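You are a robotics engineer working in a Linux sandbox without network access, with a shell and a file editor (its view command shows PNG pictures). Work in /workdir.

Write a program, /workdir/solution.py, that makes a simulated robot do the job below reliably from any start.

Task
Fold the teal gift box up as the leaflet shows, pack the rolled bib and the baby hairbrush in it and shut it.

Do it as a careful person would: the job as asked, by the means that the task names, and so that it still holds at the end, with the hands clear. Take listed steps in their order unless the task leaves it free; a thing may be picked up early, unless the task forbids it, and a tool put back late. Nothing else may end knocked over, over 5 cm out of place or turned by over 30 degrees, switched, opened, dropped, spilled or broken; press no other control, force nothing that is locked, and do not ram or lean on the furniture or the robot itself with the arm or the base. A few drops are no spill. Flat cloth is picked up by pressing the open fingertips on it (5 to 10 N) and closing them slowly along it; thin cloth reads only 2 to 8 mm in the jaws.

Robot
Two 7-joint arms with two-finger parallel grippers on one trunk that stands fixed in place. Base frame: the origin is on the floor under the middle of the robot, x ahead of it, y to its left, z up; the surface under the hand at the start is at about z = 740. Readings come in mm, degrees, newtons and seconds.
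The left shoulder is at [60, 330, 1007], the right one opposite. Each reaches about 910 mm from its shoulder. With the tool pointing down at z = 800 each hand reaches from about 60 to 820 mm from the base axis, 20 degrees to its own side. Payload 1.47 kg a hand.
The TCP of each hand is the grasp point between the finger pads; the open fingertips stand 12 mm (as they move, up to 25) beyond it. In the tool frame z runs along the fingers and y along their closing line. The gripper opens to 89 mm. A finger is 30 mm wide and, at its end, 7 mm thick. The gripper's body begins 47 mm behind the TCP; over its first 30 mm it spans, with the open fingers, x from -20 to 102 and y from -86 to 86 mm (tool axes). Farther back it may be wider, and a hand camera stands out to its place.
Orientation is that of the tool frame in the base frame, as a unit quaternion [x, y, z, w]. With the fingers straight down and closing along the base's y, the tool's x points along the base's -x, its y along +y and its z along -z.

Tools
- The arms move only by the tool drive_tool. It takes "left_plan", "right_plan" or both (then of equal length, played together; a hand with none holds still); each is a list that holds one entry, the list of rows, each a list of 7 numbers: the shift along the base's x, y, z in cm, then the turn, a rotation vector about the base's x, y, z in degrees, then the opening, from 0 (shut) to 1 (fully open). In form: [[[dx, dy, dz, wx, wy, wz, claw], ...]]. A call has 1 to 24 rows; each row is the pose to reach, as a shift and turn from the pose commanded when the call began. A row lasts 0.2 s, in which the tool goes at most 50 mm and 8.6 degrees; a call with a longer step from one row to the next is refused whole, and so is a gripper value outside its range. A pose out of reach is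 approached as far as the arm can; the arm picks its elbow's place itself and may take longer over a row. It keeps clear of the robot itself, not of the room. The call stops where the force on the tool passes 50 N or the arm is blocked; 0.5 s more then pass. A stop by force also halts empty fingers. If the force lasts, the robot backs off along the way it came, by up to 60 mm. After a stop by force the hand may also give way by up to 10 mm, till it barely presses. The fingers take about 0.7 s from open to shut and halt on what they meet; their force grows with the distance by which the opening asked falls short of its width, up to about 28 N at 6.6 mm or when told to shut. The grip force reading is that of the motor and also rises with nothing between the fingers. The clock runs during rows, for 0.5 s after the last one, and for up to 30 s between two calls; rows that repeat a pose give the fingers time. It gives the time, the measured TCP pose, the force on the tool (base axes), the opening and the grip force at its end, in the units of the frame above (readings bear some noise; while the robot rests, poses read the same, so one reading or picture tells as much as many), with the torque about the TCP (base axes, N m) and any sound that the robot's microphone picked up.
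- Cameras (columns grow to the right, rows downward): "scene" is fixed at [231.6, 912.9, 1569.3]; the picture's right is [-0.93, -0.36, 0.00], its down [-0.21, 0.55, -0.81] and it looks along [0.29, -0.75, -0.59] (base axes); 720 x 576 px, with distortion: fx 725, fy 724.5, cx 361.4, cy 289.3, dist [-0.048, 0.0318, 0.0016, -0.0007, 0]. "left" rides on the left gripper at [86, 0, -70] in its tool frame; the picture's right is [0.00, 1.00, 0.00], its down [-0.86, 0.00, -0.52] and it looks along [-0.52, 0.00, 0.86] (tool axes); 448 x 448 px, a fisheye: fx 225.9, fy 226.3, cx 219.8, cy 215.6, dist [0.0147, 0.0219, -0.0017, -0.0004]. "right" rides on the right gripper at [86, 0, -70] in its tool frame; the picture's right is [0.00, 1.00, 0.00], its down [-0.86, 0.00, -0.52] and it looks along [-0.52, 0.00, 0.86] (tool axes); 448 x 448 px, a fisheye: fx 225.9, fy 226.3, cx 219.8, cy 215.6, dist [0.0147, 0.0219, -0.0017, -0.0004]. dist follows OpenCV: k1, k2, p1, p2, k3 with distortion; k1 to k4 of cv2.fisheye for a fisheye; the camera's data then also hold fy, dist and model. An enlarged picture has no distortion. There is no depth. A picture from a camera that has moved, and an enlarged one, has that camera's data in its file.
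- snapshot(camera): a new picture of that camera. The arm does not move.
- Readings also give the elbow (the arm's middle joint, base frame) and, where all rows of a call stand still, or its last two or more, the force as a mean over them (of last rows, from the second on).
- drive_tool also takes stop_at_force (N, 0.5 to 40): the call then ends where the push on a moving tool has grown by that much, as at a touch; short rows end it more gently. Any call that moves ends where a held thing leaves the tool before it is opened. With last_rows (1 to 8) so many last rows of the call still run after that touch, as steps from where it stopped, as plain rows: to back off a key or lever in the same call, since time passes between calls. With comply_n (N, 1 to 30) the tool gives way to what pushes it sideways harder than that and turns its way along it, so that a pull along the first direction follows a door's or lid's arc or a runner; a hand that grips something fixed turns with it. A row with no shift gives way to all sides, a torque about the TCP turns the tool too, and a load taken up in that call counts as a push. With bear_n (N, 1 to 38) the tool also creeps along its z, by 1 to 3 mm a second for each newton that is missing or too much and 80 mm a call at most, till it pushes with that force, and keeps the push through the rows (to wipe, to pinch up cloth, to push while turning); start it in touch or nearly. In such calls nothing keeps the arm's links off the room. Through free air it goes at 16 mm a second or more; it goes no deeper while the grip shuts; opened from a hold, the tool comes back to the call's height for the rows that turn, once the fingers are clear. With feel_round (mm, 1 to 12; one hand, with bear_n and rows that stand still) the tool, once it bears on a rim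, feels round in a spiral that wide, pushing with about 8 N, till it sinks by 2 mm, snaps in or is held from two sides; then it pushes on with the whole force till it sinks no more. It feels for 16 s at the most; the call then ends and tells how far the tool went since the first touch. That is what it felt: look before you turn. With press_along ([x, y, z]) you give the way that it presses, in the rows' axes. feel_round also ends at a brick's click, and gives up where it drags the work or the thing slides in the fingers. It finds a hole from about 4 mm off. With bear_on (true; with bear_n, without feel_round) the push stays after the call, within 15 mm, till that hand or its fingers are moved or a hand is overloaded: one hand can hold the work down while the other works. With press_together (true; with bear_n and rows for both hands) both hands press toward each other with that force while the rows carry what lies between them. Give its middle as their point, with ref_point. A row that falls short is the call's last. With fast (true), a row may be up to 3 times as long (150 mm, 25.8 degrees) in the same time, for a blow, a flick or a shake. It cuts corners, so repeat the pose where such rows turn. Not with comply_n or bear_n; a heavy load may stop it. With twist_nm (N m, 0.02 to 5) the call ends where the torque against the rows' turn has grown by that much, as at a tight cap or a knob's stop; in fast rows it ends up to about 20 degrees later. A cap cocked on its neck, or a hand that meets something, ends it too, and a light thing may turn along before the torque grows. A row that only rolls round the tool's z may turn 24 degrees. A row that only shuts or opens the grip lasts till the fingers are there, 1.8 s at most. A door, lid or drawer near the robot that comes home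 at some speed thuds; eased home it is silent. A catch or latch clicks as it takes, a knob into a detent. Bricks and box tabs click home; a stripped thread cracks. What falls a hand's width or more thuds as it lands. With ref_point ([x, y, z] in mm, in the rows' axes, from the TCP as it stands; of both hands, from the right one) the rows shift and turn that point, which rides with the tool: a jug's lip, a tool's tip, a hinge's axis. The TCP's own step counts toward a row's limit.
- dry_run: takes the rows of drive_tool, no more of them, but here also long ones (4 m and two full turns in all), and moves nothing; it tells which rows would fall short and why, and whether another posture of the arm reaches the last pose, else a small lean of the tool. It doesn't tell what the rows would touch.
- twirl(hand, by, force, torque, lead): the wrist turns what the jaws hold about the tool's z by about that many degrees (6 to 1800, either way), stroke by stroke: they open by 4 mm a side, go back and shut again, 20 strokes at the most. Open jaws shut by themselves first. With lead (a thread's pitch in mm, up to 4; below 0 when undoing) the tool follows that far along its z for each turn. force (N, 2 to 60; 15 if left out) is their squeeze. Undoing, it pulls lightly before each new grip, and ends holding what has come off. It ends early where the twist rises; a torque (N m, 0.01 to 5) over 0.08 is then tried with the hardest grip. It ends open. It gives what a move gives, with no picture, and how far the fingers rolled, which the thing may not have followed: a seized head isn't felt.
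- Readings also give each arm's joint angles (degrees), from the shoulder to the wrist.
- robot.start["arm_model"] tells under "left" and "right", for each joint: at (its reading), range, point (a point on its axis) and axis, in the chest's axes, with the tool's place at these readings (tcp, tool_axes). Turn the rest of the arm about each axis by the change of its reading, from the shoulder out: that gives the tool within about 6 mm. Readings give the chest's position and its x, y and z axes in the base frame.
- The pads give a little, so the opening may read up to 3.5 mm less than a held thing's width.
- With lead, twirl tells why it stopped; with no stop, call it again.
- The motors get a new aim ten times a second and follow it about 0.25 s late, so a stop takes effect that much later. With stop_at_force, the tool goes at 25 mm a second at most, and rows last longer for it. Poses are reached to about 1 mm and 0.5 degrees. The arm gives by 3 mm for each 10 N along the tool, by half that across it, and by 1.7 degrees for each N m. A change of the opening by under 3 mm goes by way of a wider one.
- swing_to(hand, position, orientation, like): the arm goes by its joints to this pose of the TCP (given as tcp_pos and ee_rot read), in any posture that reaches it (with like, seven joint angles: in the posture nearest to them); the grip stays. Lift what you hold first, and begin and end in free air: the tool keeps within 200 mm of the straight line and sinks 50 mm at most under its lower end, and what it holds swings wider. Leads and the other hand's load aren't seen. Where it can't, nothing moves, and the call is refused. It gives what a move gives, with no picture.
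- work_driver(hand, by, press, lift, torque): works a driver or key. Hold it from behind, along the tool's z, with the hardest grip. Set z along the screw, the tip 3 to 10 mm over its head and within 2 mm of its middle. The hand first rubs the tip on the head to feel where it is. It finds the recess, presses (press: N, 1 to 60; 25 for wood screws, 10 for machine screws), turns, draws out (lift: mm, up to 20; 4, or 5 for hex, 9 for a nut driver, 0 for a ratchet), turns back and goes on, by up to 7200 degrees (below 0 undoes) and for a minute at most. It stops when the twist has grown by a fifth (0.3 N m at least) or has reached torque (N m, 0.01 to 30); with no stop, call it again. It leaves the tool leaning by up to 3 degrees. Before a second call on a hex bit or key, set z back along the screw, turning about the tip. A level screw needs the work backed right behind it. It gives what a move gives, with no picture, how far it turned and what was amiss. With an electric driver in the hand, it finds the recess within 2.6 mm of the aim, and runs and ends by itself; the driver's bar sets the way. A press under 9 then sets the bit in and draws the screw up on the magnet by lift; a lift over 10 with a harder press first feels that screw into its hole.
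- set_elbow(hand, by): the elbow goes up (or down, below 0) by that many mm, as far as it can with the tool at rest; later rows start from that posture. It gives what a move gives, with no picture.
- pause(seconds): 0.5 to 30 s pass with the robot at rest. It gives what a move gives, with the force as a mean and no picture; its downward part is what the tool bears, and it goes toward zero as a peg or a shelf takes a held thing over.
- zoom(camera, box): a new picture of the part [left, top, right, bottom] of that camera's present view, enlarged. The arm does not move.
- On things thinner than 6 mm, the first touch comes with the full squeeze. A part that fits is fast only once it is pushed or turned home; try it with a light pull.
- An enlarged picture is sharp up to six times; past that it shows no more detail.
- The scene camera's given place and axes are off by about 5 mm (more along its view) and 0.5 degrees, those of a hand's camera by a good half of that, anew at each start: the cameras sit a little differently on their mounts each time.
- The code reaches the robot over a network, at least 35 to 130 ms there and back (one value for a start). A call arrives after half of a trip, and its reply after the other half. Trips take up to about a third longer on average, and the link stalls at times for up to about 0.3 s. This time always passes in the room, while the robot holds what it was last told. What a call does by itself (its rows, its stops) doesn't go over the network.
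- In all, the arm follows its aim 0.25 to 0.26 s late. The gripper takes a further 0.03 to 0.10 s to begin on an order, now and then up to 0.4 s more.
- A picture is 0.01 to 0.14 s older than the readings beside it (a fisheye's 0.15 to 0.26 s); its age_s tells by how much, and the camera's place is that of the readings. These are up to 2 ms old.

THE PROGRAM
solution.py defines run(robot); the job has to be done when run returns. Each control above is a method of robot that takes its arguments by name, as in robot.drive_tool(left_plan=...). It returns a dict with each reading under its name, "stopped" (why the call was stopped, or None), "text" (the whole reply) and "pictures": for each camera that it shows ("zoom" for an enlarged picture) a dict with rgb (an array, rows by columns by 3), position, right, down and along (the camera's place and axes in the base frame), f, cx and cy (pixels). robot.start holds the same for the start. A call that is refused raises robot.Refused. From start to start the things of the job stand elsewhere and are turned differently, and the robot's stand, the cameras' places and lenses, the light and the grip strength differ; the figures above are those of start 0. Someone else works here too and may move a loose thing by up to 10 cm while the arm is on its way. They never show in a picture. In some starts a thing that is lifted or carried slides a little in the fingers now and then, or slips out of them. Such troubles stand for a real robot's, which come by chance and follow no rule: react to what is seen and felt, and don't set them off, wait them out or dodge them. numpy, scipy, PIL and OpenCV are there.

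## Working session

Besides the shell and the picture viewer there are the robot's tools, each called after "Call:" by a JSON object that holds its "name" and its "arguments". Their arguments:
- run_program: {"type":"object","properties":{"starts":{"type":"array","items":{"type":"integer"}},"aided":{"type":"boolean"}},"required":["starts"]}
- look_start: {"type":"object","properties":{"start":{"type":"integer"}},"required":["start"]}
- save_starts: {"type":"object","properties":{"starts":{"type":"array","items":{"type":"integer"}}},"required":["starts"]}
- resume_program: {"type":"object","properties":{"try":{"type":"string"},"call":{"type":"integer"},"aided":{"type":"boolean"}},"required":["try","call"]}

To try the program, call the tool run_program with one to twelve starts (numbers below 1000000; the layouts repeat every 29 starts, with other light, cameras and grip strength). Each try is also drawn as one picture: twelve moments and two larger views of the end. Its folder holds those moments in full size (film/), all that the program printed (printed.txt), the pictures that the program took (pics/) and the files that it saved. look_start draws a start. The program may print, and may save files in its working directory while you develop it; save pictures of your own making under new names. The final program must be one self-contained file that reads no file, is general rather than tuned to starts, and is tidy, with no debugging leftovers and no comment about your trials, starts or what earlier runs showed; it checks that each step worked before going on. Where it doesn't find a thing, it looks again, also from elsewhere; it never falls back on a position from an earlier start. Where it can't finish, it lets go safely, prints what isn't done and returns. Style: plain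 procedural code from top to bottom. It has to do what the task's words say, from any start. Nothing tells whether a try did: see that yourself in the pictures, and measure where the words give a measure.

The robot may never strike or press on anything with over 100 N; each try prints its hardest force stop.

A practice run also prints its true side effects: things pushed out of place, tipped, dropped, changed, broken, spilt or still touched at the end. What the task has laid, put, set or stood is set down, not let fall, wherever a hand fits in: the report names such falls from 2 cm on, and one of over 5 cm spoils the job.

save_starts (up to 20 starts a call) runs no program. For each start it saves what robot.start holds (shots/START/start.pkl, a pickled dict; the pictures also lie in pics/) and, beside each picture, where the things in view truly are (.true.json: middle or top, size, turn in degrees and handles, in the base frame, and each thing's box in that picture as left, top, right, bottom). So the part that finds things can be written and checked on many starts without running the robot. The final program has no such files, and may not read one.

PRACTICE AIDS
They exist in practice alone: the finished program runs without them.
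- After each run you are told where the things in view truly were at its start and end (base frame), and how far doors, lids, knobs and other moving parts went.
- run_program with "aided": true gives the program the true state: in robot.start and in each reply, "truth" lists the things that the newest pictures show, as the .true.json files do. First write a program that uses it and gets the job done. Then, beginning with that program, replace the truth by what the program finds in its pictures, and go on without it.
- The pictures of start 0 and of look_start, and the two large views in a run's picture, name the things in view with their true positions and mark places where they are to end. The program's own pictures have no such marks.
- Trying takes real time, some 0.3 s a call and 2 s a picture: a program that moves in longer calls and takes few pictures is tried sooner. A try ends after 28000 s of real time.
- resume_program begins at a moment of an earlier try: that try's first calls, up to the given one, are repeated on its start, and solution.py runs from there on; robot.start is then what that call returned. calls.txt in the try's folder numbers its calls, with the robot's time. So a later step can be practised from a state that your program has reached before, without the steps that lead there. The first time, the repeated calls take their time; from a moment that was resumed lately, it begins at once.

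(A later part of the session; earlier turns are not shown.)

```bash
cd /workdir && cat src/p1.py
```

```text
"""Fold the teal gift box, pack the rolled bib and the baby hairbrush in it and shut it.

Lengths are in mm, angles in degrees, forces in N. Most places are given in the box's
frame: its origin is on the table under the middle of the base, x points away from the
robot and y toward the lid. S.F is the hand at the front wall's end of the blank and S.L
the hand at the lid's end. One hand pins the card to the table while the other folds.
"""
import re
from collections import namedtuple
from types import SimpleNamespace

import cv2
import numpy as np
from scipy.optimize import least_squares
from scipy.spatial.transform import Rotation

HANDS = ("left", "right")
SIDEWAYS = {"left": 1, "right": -1}
X, Y, Z = np.eye(3)
FULL_OPENING = 88.6
REACH = 712          # from the shoulder to the spot under the wrist
WRIST = 271          # from the fingertips to the wrist
HOVER = 110          # the hand's height for a look at a thing
CARRY = 68           # a carried thing's height, just over the box's walls
SURE = .72           # the agreement with a picture from which a thing counts as found
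GRIPS = {"bib": (0, 47), "brush": (-12, 16)}   # where along its length a thing is held, its width there
JOINT_GIVE = np.array([.83, .83, .87, 1.25, 1.2, 1.2, 1.2]) * 1e-6   # rad per N mm

Pose = namedtuple("Pose", "at turn opening")
S = SimpleNamespace()    # what the program knows at the moment


class Hitch(Exception):
    """A move or a step did not go as planned."""


def sin(a):
    return np.sin(np.radians(a))


def cos(a):
    return np.cos(np.radians(a))


def tan(a):
    return np.tan(np.radians(a))


def vec(*a):
    return np.array(a, float)


def unit(v):
    return v / np.linalg.norm(v, axis=-1, keepdims=True)


# ---------------------------------------------------------------- frames and poses

def box_axes(place):
    """The box frame's axes as columns, for a place (x, y, heading)."""
    c, s = cos(place[2]), sin(place[2])
    return np.array([[c, -s * S.side, 0], [s, c * S.side, 0], [0, 0, 1]])


def to_base(p, place=None):
    place = S.place if place is None else place
    return np.asarray(p, float) @ box_axes(place).T + (place[0], place[1], S.table)


def to_box(p, place=None):
    place = S.place if place is None else place
    return (np.asarray(p, float) - (place[0], place[1], S.table)) @ box_axes(place)


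def finger_length(opening):
    """How far the fingertips stand beyond the TCP."""
    return np.sqrt(55 ** 2 - (opening / 2 - 8.6) ** 2) - 30


def base_pose(tip, along, camera, opening=0):
    """Fingertips at tip, pointing along, the camera toward camera; all in the base frame."""
    z = unit(vec(*along))
    x = unit(camera - z * (camera @ z))
    turn = Rotation.from_matrix(np.column_stack([x, np.cross(z, x), z]))
    return Pose(tip - z * finger_length(opening), turn, opening)


def pose(tip, along, camera, opening=0):
    """As base_pose, in the box frame."""
    axes = box_axes(S.place)
    return base_pose(to_base(tip), axes @ along, axes @ camera, opening)


def lifted(target, height):
    return target._replace(at=target.at + Z * height)


def lean(toward, angle):
    """The fingers' direction when the hand leans from upright toward a side."""
    return -Z * cos(angle) - toward * sin(angle)


def finger(p, toward, angle=25):
    """Shut fingers over p, leaning to the camera's side, their lowest corner at p's height."""
    return pose(vec(*p) + Z * 14 * sin(angle), lean(toward, angle), toward)


def outward(hand):
    """The box frame's direction toward this hand's own side."""
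    return Y if hand == S.L else -Y


def other(hand):
    return HANDS[hand == "left"]


def shoulder(hand):
    chest = np.array(S.robot.start["chest axes"]).T
    return S.robot.start["chest position"] + chest @ S.robot.start["arm_model"][hand]["point"][0]


def reach_short(hand, wrists):
    """By how much the spots under the wrist lie out of the arm's reach."""
    return np.linalg.norm((wrists - shoulder(hand))[..., :2], axis=-1) - REACH


def measured(hand):
    return Pose(vec(*S.last[hand + "_tcp_pos"]), Rotation.from_quat(S.last[hand + "_ee_rot"]),
                S.aim[hand].opening)


def width(hand):
    return S.last[hand + "_grip_width"]


def fingertip(hand):
    now = measured(hand)
    return to_box(now.at + now.turn.apply(Z * finger_length(min(width(hand), FULL_OPENING))))


def force(hand):
    return vec(*S.last[hand + "_force"]) @ box_axes(S.place)


def pins(hand):
    return bool(S.pin and S.pin.pose and S.pin.hand == hand)


def loaded(hand, target, load):
    """The pose to ask for so that the yielding arm stands at target with load on its fingertips."""
    model = S.robot.start["arm_model"][hand]
    turn, shift, points, axes = np.eye(3), np.zeros(3), [], []
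    changes = np.radians(np.subtract(S.last[hand + "_joint angles"], model["at"]))
    for axis, point, change in zip(np.array(model["axis"]), np.array(model["point"]), changes):
        points.append(turn @ point + shift)
        axes.append(turn @ axis)
        step = Rotation.from_rotvec(unit(axis) * change).as_matrix()
        shift = shift + turn @ (point - step @ point)
        turn = turn @ step
    z = turn @ model["tool_axes"][2]
    jacobian = np.cross(axes, turn @ model["tcp"] + shift + 24 * z - points).T
    give = jacobian * JOINT_GIVE @ jacobian.T + .18 * np.eye(3) + .09 * np.outer(z, z)
    return target._replace(at=target.at - give @ box_axes(S.place) @ load)


# ---------------------------------------------------------------- moving

def rows_through(start, targets, step, turn_step):
    rows = []
    for end in targets:
        turn = (end.turn * start.turn.inv()).as_rotvec()
        count = int(max(1, np.ceil(np.linalg.norm(end.at - start.at) / step - 1e-6),
                        np.ceil(np.degrees(np.linalg.norm(turn)) / turn_step - 1e-6)))
        rows += [Pose(start.at + (end.at - start.at) * t, Rotation.from_rotvec(turn * t) * start.turn,
                      end.opening) for t in np.arange(1, count + 1) / count]
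        start = end
    return rows


def drive(rows, options):
    """One call of drive_tool; gives the number of rows done."""
    plans = {}
    for hand, poses in rows.items():
        aim = S.aim[hand]
        plans[hand + "_plan"] = [[[*map(float, (p.at - aim.at) / 10),
                                   *map(float, (p.turn * aim.turn.inv()).as_rotvec(degrees=True)),
                                   float(min(1, p.opening / FULL_OPENING))] for p in poses]]
    S.last = S.robot.drive_tool(**plans, **options)
    S.clicks += S.last["text"].count("click")
    short = re.findall(r"(left|right) hand out of reach.*?row (\d+).*?short by ([\d.]+) mm and ([\d.]+)",
                       S.last["text"])
    ended = re.findall(r"stopped in row (\d+)", S.last["text"]) + [s[1] for s in short]
    done = min([len(p) for p in rows.values()] + [max(1, int(n)) for n in ended])
    for hand, poses in rows.items():
        S.aim[hand] = poses[done - 1]
    for hand, _, shift, turn in short:
        S.aim[hand] = loaded(hand, measured(hand), force(hand))
    if S.last["stopped"]:
        S.aim = {hand: measured(hand) for hand in HANDS}
    if any(float(shift) > 5 or float(turn) > 3 for _, _, shift, turn in short):
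        raise Hitch("an arm could not reach")
    return done


def move(targets, step=45, turn_step=8, hold=0, free=False, **options):
    """Take the hands through their poses together. free: they end in the air, so that the
    measured poses can stand in for the asked ones. Gives True if stop_at_force ended it.
    A stop makes both hands give way; after a harmless one both take up their work again."""
    paths = {hand: [path] if isinstance(path, Pose) else path for hand, path in targets.items()}
    rows = {hand: rows_through(S.aim[hand], paths.get(hand, [S.aim[hand]]), step, turn_step)
            for hand in HANDS}
    driven, stops = list(paths), 0
    while rows["left"]:
        count = max(map(len, rows.values())) + hold
        rows, hold = {hand: r + r[-1:] * (count - len(r)) for hand, r in rows.items()}, 0
        done = drive({hand: rows[hand][:24] for hand in driven}, options)
        stop = S.last["stopped"]
        if stop:
            lost_touch = "left the tool" in stop
            if "stop_at_force" in options and not lost_touch:
                return True
            if S.held or not lost_touch or stops == 4:
                raise Hitch("a hand was " + stop)
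            driven, done, stops = HANDS, done - 1, stops + 1
        rows = {hand: rows_through(S.aim[hand], r[done:], 48, 8.4) for hand, r in rows.items()}
    if free:
        S.aim.update({hand: measured(hand) for hand in paths if not pins(hand)})
    return False


def swing(hand, target, posture):
    S.last = S.robot.swing_to(hand=hand, position=[float(v) for v in target.at],
                              orientation=[float(v) for v in target.turn.as_quat()],
                              like=[float(v) for v in posture])
    S.aim[hand] = measured(hand)
    if S.last["stopped"]:
        raise Hitch("a swing was stopped: " + S.last["stopped"])


def wait(seconds):
    S.last = S.robot.pause(seconds=seconds)
    S.clicks += S.last["text"].count("click")


def begin(robot):
    S.robot, S.last, S.clicks = robot, robot.start, 0
    S.table, S.side, S.place = 740.0, 1, vec(0, 0, 0)
    S.F, S.L = "right", "left"
    S.pin, S.held, S.folds, S.things, S.locked = None, None, {}, {}, False
    S.mounts = {hand: np.zeros(6) for hand in HANDS}
    S.aim = {hand: Pose(None, None, FULL_OPENING) for hand in HANDS}
    S.aim = {hand: measured(hand) for hand in HANDS}
```

```bash
cd /workdir && cat src/p2.py
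```

```text
# ---------------------------------------------------------------- the shapes of the things

END = {-1: "near", 1: "far"}
Panel = namedtuple("Panel", "parent hinge outward outline")


def blank_panels():
    """The flat blank: each panel's parent, a point of its hinge, its direction and its outline."""
    def whole(*half):
        return list(half) + [(-x, y) for x, y in half[::-1]]

    panels = {
        "base": Panel(None, (0, 0), Y, whole((96.5, -76.5), (96.5, 76.5))),
        "front wall": Panel("base", (0, -76.5), -Y, whole((98, -76.5), (98, -129.5))),
        "wall top": Panel("front wall", (0, -129.5), -Y, whole((96, -129.5), (96, -136.5))),
        "inner wall": Panel("wall top", (0, -136.5), -Y, whole((94, -136.5), (91, -186.5))),
        "back wall": Panel("base", (0, 76.5), Y, whole((97, 76.5), (97, 129.5))),
        "lid": Panel("back wall", (0, 129.5), Y, whole((92, 129.5), (92, 272.5))),
        "flap": Panel("lid", (0, 272.5), Y, whole((87, 272.5), (76, 317.5)))}
    for sx, end in END.items():
        def half(*outline, sy=1):
            return [(sx * x, sy * y) for x, y in outline]

        ear = (99, 73.4), (147.5, 73.4), (147.5, 112), (138, 133), (99, 133)
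        panels[end + " side"] = Panel("base", (sx * 96.5, 0), sx * X,
                                      half((96.5, -73.5), (149.5, -73.5), (149.5, 73.5), (96.5, 73.5)))
        panels[end + " front ear"] = Panel(end + " side", (0, -73.4), -Y, half(*ear, sy=-1))
        panels[end + " back ear"] = Panel(end + " side", (0, 73.4), Y, half(*ear))
        panels[end + " tab"] = Panel("inner wall", (0, -186.5), -Y,
                                     half((36, -180), (70, -180), (70, -189.5), (36, -189.5)))
        panels[end + " wing"] = Panel("lid", (sx * 92, 0), sx * X, half(
            (92, 135), (108, 141), (120, 154), (131, 171), (137, 187), (137, 249), (92, 265)))
    return panels


PANELS = blank_panels()

# Areas on the table as oblongs: (half length along x, lowest y, highest y).
BLANK_AREA = [(150, -133, 133), (137, 0, 260), (96, -190, 318)]
WORK_AREA = BLANK_AREA + [(186, -30, 30), (172, 190, 240), (28, -216, 348)]
THING_AREA = [(68, -23, 23)]


def folded(folds):
    """Each panel's mid-plane corners and normal in the box frame, for the hinge angles in folds."""
    motions, faces = {None: (np.eye(3), np.zeros(3))}, {}
    for name, panel in PANELS.items():
        turn, shift = motions[panel.parent]
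        if folds.get(name):
            hinge = vec(*panel.hinge, 1.5)
            fold = Rotation.from_rotvec(np.cross(panel.outward, Z) * np.radians(folds[name])).as_matrix()
            turn, shift = turn @ fold, shift + turn @ (hinge - fold @ hinge)
        motions[name] = turn, shift
        faces[name] = np.array([(*p, 1.5) for p in panel.outline]) @ turn.T + shift, turn[:, 2]
    return faces


def grid(*ranges):
    return np.stack(np.meshgrid(*ranges, indexing="ij"), -1).reshape(-1, len(ranges)).astype(float)


def spread(reach, step):
    return np.arange(-round(reach / step), round(reach / step) + 1) * step


def panel_points(folds):
    """Points spread evenly over all panels."""
    points = []
    for corners, _ in folded(folds).values():
        a, b, c, d = corners[[0, len(corners) // 2 - 1, -2, -1]]
        counts = np.round(np.linalg.norm([b - a, d - a], axis=1) / 22)
        shares = grid(*[(np.arange(n) + .5) / n for n in counts])
        points += [(a + (b - a) * u) * (1 - v) + (d + (c - d) * u) * v for u, v in shares]
    return np.array(points)


def rim(half_length, half_width, z, x=0, squareness=1):
    """Points round an oval, or with a small squareness a rounded oblong."""
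    a = np.arange(5, 360, 10)
    u, v = (np.sign(f(a)) * abs(f(a)) ** squareness for f in (cos, sin))
    return np.column_stack([x + half_length * u, half_width * v, z + 0 * a])


# What the pictures show at points on and round each thing: (points, colour, weight).
# Their x is the long axis; the brush's points toward its head.
LOOKS = {
    "bib": [(grid([-58, -48, -38, -30, 30, 38, 48, 58], [-15, 0, 15], [17]), "yellow", 2),
            (grid(spread(16, 8), [-16, 16], [17]), "wood", .5),
            (rim(76, 33, 12, squareness=.3), "plain", 1.5)],
    "brush": [(grid(np.arange(-64, 1, 4), [-4, 0, 4], [9]), "wood", 2),
              (rim(33, 18, 8, x=33), "wood", 1),
              (grid(np.arange(17, 52, 5), [-7, 0, 7], [24]), "pale", 1),
              (grid(np.arange(-72, -8, 4), [-15, 15], [7]), "plain", 1),
              (np.r_[rim(44, 31, 8, x=33)[np.r_[0:13, 23:36]], grid([-75], spread(8, 2), [7])],
               "plain", 1)]}


# ---------------------------------------------------------------- pictures

def ramp(value, low, high):
    return np.clip((value - low) / (high - low), 0, 1)


def camera(view, mount=None):
    """The camera's place and its axes as rows, corrected for how it sits on its mount."""
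    mount = S.mounts[view.hand] if mount is None else mount
    return (view.eye + mount[:3] @ view.axes,
            Rotation.from_rotvec(mount[3:], degrees=True).as_matrix() @ view.axes)


def bent(angle, k):
    square = angle * angle
    return angle * (1 + square * (k[0] + square * (k[1] + square * (k[2] + square * k[3]))))


def pixel_rays(view, pixels):
    """Unit rays of pixels (column, row), in the camera's axes."""
    flat = (pixels - view.centre) / view.focal
    radius = np.linalg.norm(flat, axis=-1, keepdims=True) + 1e-9
    angle = radius.copy()
    for _ in range(8):
        angle *= radius / bent(angle, view.dist)
    return np.concatenate([flat / radius * np.sin(angle), np.cos(angle)], -1)


def read_at(view, image, points):
    """The image's values where points of the base frame are seen; 0 outside the picture."""
    eye, axes = camera(view)
    p = ((points - eye) @ axes.T).astype(np.float32).reshape(-1, points.shape[-2], 3)
    radius = np.hypot(p[..., 0], p[..., 1]) + 1e-6
    scale = bent(np.minimum(np.arctan2(radius, p[..., 2]), 1.5), view.dist) / radius
    u, v = ((p[..., i] * scale * view.focal[i] + view.centre[i]).astype(np.float32) for i in (0, 1))
    return cv2.remap(image, u, v, cv2.INTER_LINEAR)


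def clear_pixels(view, rays, other_arm):
    """The pixels that neither the lens's rim, the own gripper's body nor the other arm covers."""
    clear = rays[..., 2] > cos(63)
    clear[int(.76 * len(clear)):] = False
    for centre, radius in other_arm:
        toward = view.axes @ (centre - view.eye)
        clear &= rays @ toward < np.sqrt(max(0, toward @ toward - radius ** 2))
    return clear


def arm_balls(hand, readings):
    """Balls that cover an arm from the gripper's body to the elbow."""
    tcp, elbow = vec(*readings[hand + "_tcp_pos"]), vec(*readings[hand + "_elbow"])
    x, _, z = Rotation.from_quat(readings[hand + "_ee_rot"]).as_matrix().T
    wrist = tcp - z * (WRIST - 25)
    return ([(tcp - z * back, 55) for back in range(80, WRIST, 30)] + [(tcp - z * 85 + x * 70, 42)]
            + [(wrist + (elbow - wrist) * t, 62) for t in np.linspace(0, 1, 10)])


def make_view(hand, picture, readings):
    """A picture with its camera and, for each colour, a map: 1 for it, -1 against it, 0 unknown."""
    view = SimpleNamespace(hand=hand, eye=vec(*picture["position"]), dist=picture["dist"],
                           axes=np.array([picture[k] for k in ("right", "down", "along")], float),
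                           focal=vec(picture["f"], picture["fy"]), centre=vec(picture["cx"], picture["cy"]))
    rgb = cv2.GaussianBlur(picture["rgb"].astype(np.float32), (0, 0), .7)
    height = len(rgb)
    grey_body = np.median(rgb[int(.84 * height):int(.95 * height), int(.3 * height):int(.7 * height)], (0, 1))
    r, g, b = (rgb * grey_body.mean() / grey_body).transpose(2, 0, 1)
    rays = pixel_rays(view, np.indices(r.shape)[::-1].transpose(1, 2, 0).astype(float))
    clear = clear_pixels(view, rays, arm_balls(other(hand), readings))
    teal = ramp((g - r) / (g + r + 30), .08, .18) * ramp((g - b) / (g + b + 30), -.14, -.08)
    light, warmth = rgb.mean(2), (r - b) / (r + b + 20)
    lightest = clear & (light >= np.percentile(light[clear], 90))
    light_share = light / np.median(light[lightest])
    warm = ramp(warmth - np.clip(np.median(warmth[lightest]), .02, .08), .05, .1) * ramp(light_share, .15, .25)
    yellow = warm * ramp((g - b) / (abs(r - b) + 10), .58, .68)
    bright = ramp(light_share, .42, .56) * (1 - teal) * (1 - warm)
    _, patches, sizes, _ = cv2.connectedComponentsWithStats((bright > .05).astype(np.uint8))
    ground = bright * (sizes[patches, cv2.CC_STAT_AREA] > 1500)   # without the print on the lid
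    maps = {"teal": teal - ground, "yellow": 2 * yellow - warm - bright - teal,
            "wood": warm - 2 * yellow - bright - teal, "pale": bright - warm - teal,
            "plain": bright + teal - warm, "warm": warm, "clear": 1,
            "beige": ramp((3 * r - 2 * b) / np.median((3 * r - 2 * b)[lightest]), .5, 1),
            "contrast": np.hypot(*np.gradient(np.log(b + 40)))}
    view.maps = {name: (image * clear).astype(np.float32) for name, image in maps.items()}
    view.outline = pixel_rays(view, outline_pixels((g + b) / 2 - r, teal * clear, ground * clear))
    known = np.zeros_like(clear)
    known[::3, ::3] = abs(view.maps["teal"][::3, ::3]) > .8
    view.rays, view.is_teal = rays[known], view.maps["teal"][known] > 0
    return view


def outline_pixels(signal, teal, bright):
    """Where teal meets something light, to a fraction of a pixel."""
    block = np.ones((7, 7), np.uint8)
    high, low = cv2.dilate(signal, block), cv2.erode(signal, block)
    inside = (signal > (high + low) / 2).astype(np.uint8)
    border = inside > cv2.erode(inside, cv2.getStructuringElement(cv2.MORPH_CROSS, (3, 3)))
    for shown in (teal, bright):
        border &= cv2.dilate((shown > .9).astype(np.uint8), block[:5, :5]) > 0
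    slope = np.stack(np.gradient(signal)[::-1], -1)[border]
    shift = ((high + low) / 2 - signal)[border, None] * slope / ((slope ** 2).sum(1, keepdims=True) + 1e-6)
    return (np.argwhere(border)[:, ::-1] + shift)[np.linalg.norm(shift, axis=1) < 1.5]


def look(hand):
    return make_view(hand, S.robot.snapshot(camera=hand)["pictures"][hand], S.last)


def top_view(view, name, xs, ys, z=0):
    """One of the view's maps laid out on the table: a row for each x, a column for each y."""
    return read_at(view, view.maps[name], grid(xs, ys, [S.table + z]).reshape(len(xs), len(ys), 3))


# ---------------------------------------------------------------- finding things

def placed(points, places, side):
    """Points of a thing's own frame in the base frame, a row for each place (x, y, heading)."""
    c, s = cos(places[:, 2:]), sin(places[:, 2:])
    x, y, z = np.transpose(points) * vec(1, side, 1)[:, None]
    return np.stack([places[:, :1] + c * x - s * y, places[:, 1:2] + s * x + c * y, S.table + z + 0 * c], -1)


def agreement(views, looks, places, side=1):
    """For each place, how well the pictures show the thing there, from -1 to 1."""
    total = 0
    for points, colour, weight in looks:
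        points = placed(points, places, side)
        total += weight * sum(read_at(view, view.maps[colour], points).mean(1) for view in views)
    return total / len(views) / sum(weight for _, _, weight in looks)


def best_place(views, looks, places, step, side=1):
    """The best of the places, refined on finer and finer grids, and its agreement."""
    for share in (.5, .25, .12, .06):
        best = places[np.argmax(agreement(views, looks, places, side))]
        places = best + grid(*[spread(2, 1)] * 3) * step * share
    scores = agreement(views, looks, places, side)
    return places[scores >= scores.max() - .003].mean(0), scores.max()


def find_thing(name, views, near=None):
    """The place of the bib or the brush and how well the best view shows it there."""
    candidates = []
    xs, ys = np.arange(250, 1050, 4), np.arange(-700, 700, 4)
    for view in views:
        seeds = cv2.dilate(top_view(view, "warm", xs, ys, 10), np.ones((5, 5)))[::3, ::3] > .7
        seeds = grid(xs[::3], ys[::3])[seeds.ravel()]
        if near is not None:
            seeds = seeds[np.linalg.norm(seeds - near[:2], axis=1) < 170]
        if len(seeds):
            places = np.array([(*seed, heading) for seed in seeds[:1000] for heading in range(0, 360, 12)])
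            candidates.append(best_place([view], LOOKS[name], places, vec(12, 12, 12)))
    return max(candidates, key=lambda c: c[1], default=(None, 0))


def beyond_outline(view, rays, place, faces, mount=None):
    """How far rays of the camera pass outside the box's outline, in pixels."""
    eye, axes = camera(view, mount)
    eye = to_box(eye, place)
    corners = np.array([np.resize(c, (8, 3)) if len(c) == 4 else np.r_[c, c[[0] * (8 - len(c))]]
                        for c, _ in faces.values()]) - eye
    normals = np.array([normal for _, normal in faces.values()])[:, None]
    corners -= 1.5 * normals * np.sign((corners * normals).sum(2, keepdims=True))
    planes = np.cross(corners, np.roll(corners, -1, 1))
    planes = np.where(planes.any(2, keepdims=True), planes, planes[:, :1])
    planes = -unit(planes) * np.sign((planes * corners.mean(1, keepdims=True)).sum(2, keepdims=True))
    middles = unit(corners.mean(1))
    spans = np.arccos((unit(corners) * middles[:, None]).sum(2).min(1, keepdims=True))
    rays = (rays @ axes @ box_axes(place)).T
    past_corners = (np.cos(spans) - middles @ rays) / np.sin(spans)
    return np.maximum((planes @ rays).max(1), past_corners).min(0) * view.focal[0]


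def fit_box(views, loose=(), calibrate=False):
    """Refine the box's place, the angles of the loose panels and, on request, the cameras'
    mounts, so that its outline matches the pictures. Gives the number of pixels that match."""
    first = np.r_[S.place, [S.folds.get(name, 0) for name in loose], [-.5] * len(views)]
    doubt = np.r_[30, 30, 10, [6] * len(loose), [.3] * len(views)]
    if calibrate:
        first, doubt = np.r_[first, np.zeros(12)], np.r_[doubt, [3, 3, 3, .3, .3, .3] * 2]

    def unpack(p):
        mounts = dict(zip(HANDS, p[-12:].reshape(2, 6))) if calibrate else S.mounts
        return p[:3], {**S.folds, **dict(zip(loose, p[3:]))}, mounts

    def misses(p, rays):
        place, folds, mounts = unpack(p)
        faces = folded(folds)
        return [beyond_outline(view, r, place, faces, mounts[view.hand]) - bloom
                for view, r, bloom in zip(views, rays, p[3 + len(loose):])]

    p = first
    for reach in (8, 4, 2, 1.2):
        near = [view.outline[abs(miss) < reach][::2]
                for view, miss in zip(views, misses(p, [view.outline for view in views]))]
        p = least_squares(lambda q: np.r_[np.concatenate(misses(q, near)) / reach, (q - first) / doubt],
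                          p, x_scale=doubt, loss="soft_l1", max_nfev=6).x
    S.place, S.folds, S.mounts = unpack(p)
    return sum(2 * len(rays) for rays in near)


def mismatch(view, folds):
    """Counts of pixels: light ones inside the box's outline, teal ones outside it, and all inside."""
    beyond = beyond_outline(view, view.rays, S.place, folded(folds))
    return ramp(-beyond[~view.is_teal], 1, 3).sum(), ramp(beyond[view.is_teal], 0, 2).sum(), np.sum(beyond < 0)


def misfit(views, changes):
    return sum(sum(mismatch(view, {**S.folds, **changes})[:2]) for view in views)


def box_fits(views):
    return all(light < 10 + .035 * area for light, _, area in (mismatch(view, S.folds) for view in views))


def see_box(views, *moved):
    """Update the box's place and the angles of the moved panels."""
    settled = ("ear", "top", "inner") + ("side", "front") * S.locked
    loose = [name for name, angle in S.folds.items() if angle and not set(name.split()) & set(settled)]
    for lost in (False, True):
        if lost:
            nearby = grid(spread(140, 20), spread(140, 20), spread(40, 10))
            S.place = search_box(views, S.place + nearby, vec(20, 20, 10))
        for name in moved:
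            S.folds[name] = min(range(0, 111, 5), key=lambda angle: misfit(views, {name: angle})
                                + abs(angle - S.folds.get(name, 0)) / 10)
        if fit_box(views, sorted({*loose, *moved})) > 120 and box_fits(views):
            return
    raise Hitch("the box does not look as it should")


def search_box(views, places, step):
    looks = [(panel_points(S.folds), "teal", 1)]
    return best_place(views, looks, places, step, S.side)[0]


def find_blank(views):
    """Find the flat blank anywhere on the table and name the hands after its ends."""
    xs, ys = np.arange(200, 1000, 8), np.arange(-600, 600, 8)
    teal = sum(top_view(view, "teal", xs, ys) for view in views)
    middle = grid(xs, ys)[np.argmax(cv2.blur(np.clip(teal, -1, 1), (25, 25)))]
    places = grid(middle[0] + spread(150, 25), middle[1] + spread(200, 25), np.arange(0, 360, 10))
    S.side, S.folds = 1, {}
    S.place = search_box(views, places, vec(25, 25, 10))
    if cos(S.place[2]) < 0:
        S.side, S.place[2] = -1, S.place[2] - 180
    S.place[2] = (S.place[2] + 180) % 360 - 180
    S.F, S.L = HANDS[::-S.side]


def find_edge(views):
    """The table's near edge as (x at y = 0, slope)."""
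    ys = S.place[1] + spread(300, 10)
    lines = grid(np.arange(230, S.place[0]), spread(.1, .005))
    points = np.stack(np.broadcast_arrays(lines[:, :1] + lines[:, 1:] * ys, ys, S.table), -1)
    steps = 0
    for view in views:
        outer, inner = ({name: read_at(view, view.maps[name], points + X * by)
                         for name in ("beige", "teal", "clear")} for by in (-3, 3))
        seen = np.minimum(outer["clear"], inner["clear"]) * (np.maximum(outer["teal"], inner["teal"]) < .2)
        steps = steps + ((inner["beige"] - outer["beige"]) * (seen > .99)).sum(1)
    return lines[np.argmax(steps)]


def find_clutter(views):
    """Points of the table where two views show something else than the blank and the things."""
    xs, ys = np.arange(230, 1000, 5), np.arange(-650, 650, 5)
    points = grid(xs, ys, [S.table])
    marks = np.array([cv2.dilate(top_view(view, "contrast", xs, ys), np.ones((3, 3))) > .05 for view in views])
    plain = np.array([top_view(view, "plain", xs, ys) > .9 for view in views]) & ~marks
    marked = (marks.sum(0) >= 2) & (marks.sum(0) > plain.sum(0))
    marked |= np.all([np.maximum(top_view(view, "beige", xs, ys), top_view(view, "teal", xs, ys)) < .3
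                      for view in views], 0)
    marked = cv2.morphologyEx(marked.astype(np.uint8), cv2.MORPH_OPEN, np.ones((2, 2))) > 0
    marked[1::2] = marked[:, 1::2] = False
    points = points[marked.ravel()]
    keep = (past_edge(points) > 20) & (gap(points, S.place[None], BLANK_AREA)[0] > 20)
    for place in S.things.values():
        keep &= gap(points, place[None], THING_AREA)[0] > 25
    return points[keep]


def past_edge(points):
    """How far points of the base frame lie beyond the table's near edge."""
    return points[..., 0] - S.edge[0] - S.edge[1] * points[..., 1]


def gap(points, places, area):
    """How far the points lie outside an area of oblongs, a row for each place of that area."""
    c, s = cos(places[:, 2:]), sin(places[:, 2:])
    dx, dy = points[:, 0] - places[:, :1], points[:, 1] - places[:, 1:2]
    x, y = abs(c * dx + s * dy), (c * dy - s * dx) * S.side
    return np.min([np.maximum(x - half, np.maximum(low - y, y - high)) for half, low, high in area], 0)
```

```bash
cd /workdir && cat src/p3.py
```

```text
# ---------------------------------------------------------------- looking over the table

def way_over(start, target):
    """The poses on the way to target, high enough to pass over the box.
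    A wide turn of the wrist goes by way of the camera facing ahead."""
    points = to_base(np.vstack([corners for corners, _ in folded(S.folds).values()] + [panel_points(S.folds)]))
    apart = np.linalg.norm((points[:, None] - np.linspace(start.at, target.at, 20))[..., :2], axis=2)
    height = points[apart.min(1) < 110, 2].max(initial=S.table) + 36
    way = [lifted(end, max(0, height - end.at[2])) for end in (start, target)]
    if (target.turn * start.turn.inv()).magnitude() > np.radians(120):
        way.insert(1, base_pose(Z, -Z, X, target.opening)._replace(at=(way[0].at + way[1].at) / 2))
    return way + [target]


def travel(targets):
    """Go to poses in the air; a hand that draws back to its own side goes first."""
    def draws_back(hand):
        start, end = (p.at - p.turn.apply(Z * WRIST) for p in (S.aim[hand], targets[hand]))
        return (end - start)[1] * SIDEWAYS[hand] > 0

    first = [hand for hand in targets if draws_back(hand)]
    for hands in (first, [hand for hand in targets if hand not in first]):
        if hands:
            move({hand: way_over(S.aim[hand], targets[hand]) for hand in hands}, hold=1, free=True)


def note_things(views):
    for name in LOOKS:
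        place, score = find_thing(name, views)
        if score > SURE:
            S.things[name] = place


def search_table(name):
    """Look for a thing from several places all over the table."""
    for x, y, tilt in ((520, 130, 0), (470, 420, 0), (740, 450, 25), (740, 200, 25)):
        travel({hand: base_pose(vec(x, y * SIDEWAYS[hand], S.table + 240), lean(-X, tilt), X)
                for hand in HANDS})
        place, score = find_thing(name, [look(hand) for hand in HANDS])
        if score > SURE:
            S.things[name] = place
            return
    raise Hitch(f"the {name} is nowhere to be seen")


def survey():
    """Find everything. Seeing the blank from opposite sides also shows how the cameras sit."""
    move({hand: S.aim[hand]._replace(at=vec(460, 250 * SIDEWAYS[hand], S.table + 290), opening=0)
          for hand in HANDS}, free=True)
    views = []
    for x, toward, tilt, roll in ((540, -X, 22, -160), (560, X, 0, 15)):
        for hand in HANDS:
            swing(hand, base_pose(vec(x, 210 * SIDEWAYS[hand], S.table + 260), lean(toward, tilt), toward),
                  [15, 15, 0, 100, 0, 80, roll])
        wait(.5)
        views += [look(hand) for hand in HANDS]
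    find_blank(views)
    fit_box(views, calibrate=True)
    if fit_box(views, calibrate=True) < 800 or not box_fits(views):
        S.mounts = {hand: np.zeros(6) for hand in HANDS}
        raise Hitch("the flat blank was not seen clearly")
    S.edge = find_edge(views)
    note_things(views)
    for name in LOOKS:
        if name not in S.things:
            search_table(name)
    S.clutter = find_clutter(views)


def overview():
    """Pictures of the whole box from both hands."""
    x, y, _ = to_base((0, 65, 0))
    travel({hand: base_pose(vec(np.clip(x, 430, 560), y + 130 * sy, S.table + 250), lean(Y * sy, 12), Y * sy)
            for hand, sy in SIDEWAYS.items()})
    return [look(hand) for hand in HANDS]


# ---------------------------------------------------------------- carrying the bib and the brush

def grasp_pose(name, hand, place):
    """The open hand round a thing, and by how much it has to lean to reach there."""
    offset, thickness = GRIPS[name]
    axis = vec(cos(place[2]), sin(place[2]), 0)
    spot = vec(*place[:2], S.table) + axis * offset
    axis *= np.sign(axis @ (spot - shoulder(hand)))
    leans = grid(np.arange(0, 46, 3), spread(24, 3))
    for ahead, aside in sorted(leans, key=lambda a: a[0] + 2.5 * abs(a[1])):
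        along = unit(-Z + axis * tan(ahead) + np.cross(Z, axis) * tan(aside))
        if reach_short(hand, spot - along * WRIST) < 0:
            tip = spot + Z * (1.5 + 15 * sin(ahead) + (thickness / 2 + 7) * abs(sin(aside)))
            return base_pose(tip, along, axis, thickness)._replace(opening=thickness + 24), ahead + abs(aside)
    raise Hitch(f"the {name} lies out of reach")


def nearer_hand(place):
    return min(HANDS, key=lambda hand: reach_short(hand, vec(*place[:2], 0)))


def hover_over(name):
    """Bring the nearer hand over a thing and look till it is right above it."""
    for _ in range(5):
        hand = nearer_hand(S.things[name])
        aside = SIDEWAYS[other(hand)]
        y = aside * max(300, aside * S.things[name][1] + 320)
        travel({other(hand): base_pose(vec(500, y, S.table + 240), lean(Y * aside, 12), Y * aside),
                hand: lifted(grasp_pose(name, hand, S.things[name])[0], HOVER)})
        place, score = find_thing(name, [look(hand)], S.things[name])
        if score < SURE:
            search_table(name)
            continue
        off, S.things[name] = np.linalg.norm(place[:2] - S.things[name][:2]), place
        if off < 15:
            return hand
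    raise Hitch(f"the {name} could not be made out")


def pick(name):
    """Take hold of a thing where it lies; gives the hand."""
    hand = hover_over(name)
    for _ in range(3):
        grasp = grasp_pose(name, hand, S.things[name])[0]
        travel({hand: lifted(grasp, 70)})
        place, score = find_thing(name, [look(hand)], S.things[name])
        if score < .6:
            raise Hitch(f"the {name} is no longer under the hand")
        off, S.things[name] = np.linalg.norm(place[:2] - S.things[name][:2]), place
        if off < 8:
            break
    floor = 3 * (gap(vec(*place)[None], S.place[None], BLANK_AREA)[0, 0] < 0)
    grasp = lifted(grasp_pose(name, hand, place)[0], floor)
    if move({hand: [lifted(grasp, 60), grasp]}, step=15, stop_at_force=8):
        if measured(hand).at[2] > grasp.at[2] + 5:
            raise Hitch(f"a finger met something beside the {name}")
    move({hand: S.aim[hand]._replace(opening=0)}, hold=3)
    if not .55 < width(hand) / GRIPS[name][1] < 1.35:
        move({hand: grasp}, hold=2)
        raise Hitch(f"the {name} is not between the fingers")
    S.held = SimpleNamespace(name=name, hand=hand, origin=S.aim[hand], floor=floor)
    return hand


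def set_down(target):
    """Lower the held thing onto target and let go. False if something is in its way."""
    hand, name = S.held.hand, S.held.name
    move({hand: way_over(S.aim[hand], lifted(target, CARRY))}, step=35, free=True)
    if move({hand: lifted(target, -1)}, step=15, stop_at_force=6):
        if measured(hand).at[2] > target.at[2] + 20:
            return False
    S.held = None
    move({hand: S.aim[hand]._replace(opening=GRIPS[name][1] + 16)}, hold=3, free=True)
    move({hand: lifted(S.aim[hand], HOVER)}, hold=1, free=True)
    return True


def carry(name, goal, floor=0):
    """Move a thing to a goal (x, y, heading of its long axis either way) and look at it there."""
    hand = pick(name)
    place, grasp = S.things[name], S.held.origin
    x = grasp.turn.apply(X)
    change = goal[2] - np.degrees(np.arctan2(x[1], x[0]))
    change -= (place[2] - goal[2] + change + 90) % 180 - 90
    turn = Rotation.from_rotvec(Z * change, degrees=True)
    at = vec(*goal[:2], floor - S.held.floor) + turn.apply(grasp.at - vec(*place[:2], 0))
    target = Pose(at, turn * grasp.turn, 0)
    move({hand: lifted(grasp, 12)}, step=6)
    move({hand: lifted(grasp, CARRY)}, step=20)
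    if width(hand) < .5 * GRIPS[name][1]:
        raise Hitch(f"the {name} slipped out")
    if not set_down(target):
        raise Hitch(f"the {name} met something on its way down")
    S.things[name] = vec(*goal[:2], place[2] + change)
    place, score = find_thing(name, [look(hand)], S.things[name])
    if score < .6:
        raise Hitch(f"the {name} is not where it was put")
    S.things[name] = place


def free_spot(name, box_places):
    """A clear place near the thing, in easy reach and away from the box at all these places."""
    start = S.things[name]
    spots = grid(np.arange(300, 740, 20), start[1] + spread(300, 20), [0, -45, 45])
    outlines = placed(rim(72, 45, 0, squareness=.3), spots, 1)
    points = outlines.reshape(-1, 3)
    room = np.minimum(gap(points, box_places, WORK_AREA).min(0), past_edge(points))
    for place in [place for thing, place in S.things.items() if thing != name]:
        room = np.minimum(room, gap(points, place[None], THING_AREA)[0])
    room = np.minimum(room.reshape(len(spots), -1).min(1), gap(S.clutter, spots, THING_AREA).min(1, initial=99) - 15)
    far = reach_short(nearer_hand(start), spots) + 20
    cost = (np.linalg.norm(spots[:, :2] - start[:2], axis=1) + abs(spots[:, 2]) / 3
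            + 3 * np.maximum(0, 20 - room) + 1000 * ((room < 0) | (far > 0)))
    if cost.min() > 1000:
        raise Hitch(f"there is no free spot for the {name}")
    return spots[np.argmin(cost)]


def bring_near(name):
    """Move a thing that only a leaning hand reaches to where an upright one can take it."""
    if grasp_pose(name, nearer_hand(S.things[name]), S.things[name])[1] > 15:
        carry(name, free_spot(name, S.place[None]))


# ---------------------------------------------------------------- a place to work

def way_to(places):
    """The places that the blank passes when it is slid to these."""
    return [S.place + (places - S.place) * t for t in (.25, .5, .75, 1)]


def in_the_way(points, places):
    """How deep points lie in the blank's way to each place, or in the fingers' way there."""
    gaps = [gap(points, passed, BLANK_AREA) for passed in way_to(places)[:-1]] + [gap(points, places, WORK_AREA)]
    return np.maximum(0, 6 - np.min(gaps, 0).min(1, initial=99))


def awkwardness(places, margin):
    """By how many mm each place fails to suit the folding, with a margin for error."""
    wrists = {S.F: [(172, -93, 0), (135, -213, 0), (0, -205, 0), (0, 85, 0)],
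              S.L: [(135, 213, 0), (160, 308, 0), (0, 435, 0), (0, 10, 0)]}
    faults = [reach_short(hand, placed(spots, places, S.side)) for hand, spots in wrists.items()]
    lifted_edges = past_edge(placed([(-149.5, -6, 0), (-137, 215, 0)], places, S.side))
    faults.append(np.minimum(lifted_edges + 8, 16 - lifted_edges))
    faults.append(-past_edge(placed([(-80, -130, 0), (-80, 270, 0)], places, S.side)))
    faults.append(2 * abs(places[:, 2:]) - 32)
    return np.maximum(0, np.hstack(faults) + margin).sum(1)


def choose_place():
    """Where to fold the box, and the things that have to make way for it."""
    places = np.r_[S.place[None], grid(np.arange(400, 640, 6), spread(230, 10), spread(12, 4))]
    stays = np.arange(len(places)) == 0
    cost = (30 * awkwardness(places, np.where(stays, 0, 7)[:, None]) + 3 * abs(places[:, 2])
            + np.maximum(0, 460 - places[:, 0]) + 80 * ~stays
            + np.linalg.norm((places - S.place) * (1, 1, 3), axis=1) / 2)
    best = np.argsort(cost)[:1500]
    places, cost = places[best], cost[best]
    near = gap(S.clutter, places[::50], WORK_AREA).min(0) < 100
    cost += 25 * in_the_way(S.clutter[near], places)
    blocking = {name: in_the_way(placed(rim(68, 23, 0, squareness=.3), place[None], 1)[0], places)
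                + in_the_way(placed(rim(74, 29, 0, squareness=.3), place[None], 1)[0], places) * ~stays[best]
                for name, place in S.things.items()}
    choice = np.argmin(cost + 150 * sum(depth > 0 for depth in blocking.values()))
    return places[choice], [name for name, depth in blocking.items() if depth[choice] > 0]


def slide_blank(goal, push=12):
    """Slide the flat blank to goal under a fingertip of each hand."""
    count = int(np.linalg.norm((goal - S.place) * (1, 1, 4)) / 15) + 3
    way = S.place + (goal - S.place) * np.linspace(0, 1, count)[:, None]
    spots = {}
    for hand, ys in ((S.F, (-165, -100, -30)), (S.L, (285, 230, 160, 100))):
        options = grid([0, 70, -70], ys, [3])
        faults = np.maximum(20 - past_edge(placed(options, way, S.side)),
                            reach_short(hand, placed(options + 93 * outward(hand), way, S.side))).max(0)
        merit = abs(options[:, 1]) - abs(options[:, 0]) / 3 - 50 * np.maximum(0, faults)
        spots[hand] = options[np.argmax(merit)]

    def touching(hand):
        return finger(spots[hand], outward(hand), 20)

    travel({hand: lifted(touching(hand), 80) for hand in HANDS})
    see_box([look(hand) for hand in HANDS])
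    if np.linalg.norm(S.place - way[0]) > 10:
        return
    move({hand: lifted(touching(hand), 5) for hand in HANDS}, free=True)
    move({hand: [touching(hand), loaded(hand, touching(hand), Z * push)] for hand in HANDS}, step=5)
    paths = {hand: [] for hand in HANDS}
    for place in way[1:]:
        before = {hand: touching(hand).at for hand in HANDS}
        S.place = place
        for hand in HANDS:
            heading = unit(touching(hand).at - before[hand] + 1e-6) @ box_axes(place)
            paths[hand].append(loaded(hand, touching(hand), push * (Z - .37 * heading)))
    move({hand: paths[hand] + [loaded(hand, touching(hand), Z * push)] for hand in HANDS})
    move({hand: [touching(hand), lifted(touching(hand), 70)] for hand in HANDS}, free=True)


def arrange():
    """Bring the blank to where both hands can work all round it."""
    for _ in range(7):
        views = overview()
        see_box(views)
        note_things(views)
        goal, blocking = choose_place()
        if blocking:
            carry(blocking[0], free_spot(blocking[0], np.vstack([S.place] + way_to(goal))))
        elif np.allclose(goal, S.place):
            for name in LOOKS:
                bring_near(name)
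            return
        else:
            slide_blank(goal)
    raise Hitch("the blank does not stay in a good place")


# ---------------------------------------------------------------- pinning the card

def lookout(hand, y):
    """The pose from which a hand looks down on the box while the other one works at y."""
    return pose(vec(0, y, 220) + outward(hand) * 75, lean(outward(hand), 12), outward(hand))


def inspect(*moved):
    """Look at the pinned box with the free hand."""
    hand = other(S.pin.hand)
    travel({hand: lookout(hand, S.pin.point[1])})
    see_box([look(hand)], *moved)


def pinning(load=(0, 0, 0)):
    return loaded(S.pin.hand, S.pin.pose, vec(*load) + Z * S.pin.push)


def unpin():
    if S.pin:
        hand, target, S.pin = S.pin.hand, S.pin.pose, None
        move({hand: [target, lifted(target, 80)]}, step=20, free=True)


def pin(hand, point, push=25):
    """Press the card onto the table at a point, unless that hand does so already."""
    if S.pin and (S.pin.hand, S.pin.point) == (hand, point):
        return
    unpin()
    S.pin = SimpleNamespace(hand=hand, point=point, push=push, pose=None)
    travel({other(hand): lookout(other(hand), point[1]),
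            hand: lifted(finger(point, outward(hand)), 110 - point[2])})
    inspect()
    target = finger(point, outward(hand))
    move({hand: [lifted(target, 70 - point[2] / 2), lifted(target, 5)]}, free=True)
    S.pin.pose = target
    move({hand: [target, pinning()]}, step=6, hold=1)
    inspect()
    if np.linalg.norm(finger(point, outward(hand)).at - S.pin.pose.at) > 8 or force(hand)[2] < push / 2:
        raise Hitch("the finger does not pin the card where it should")
```

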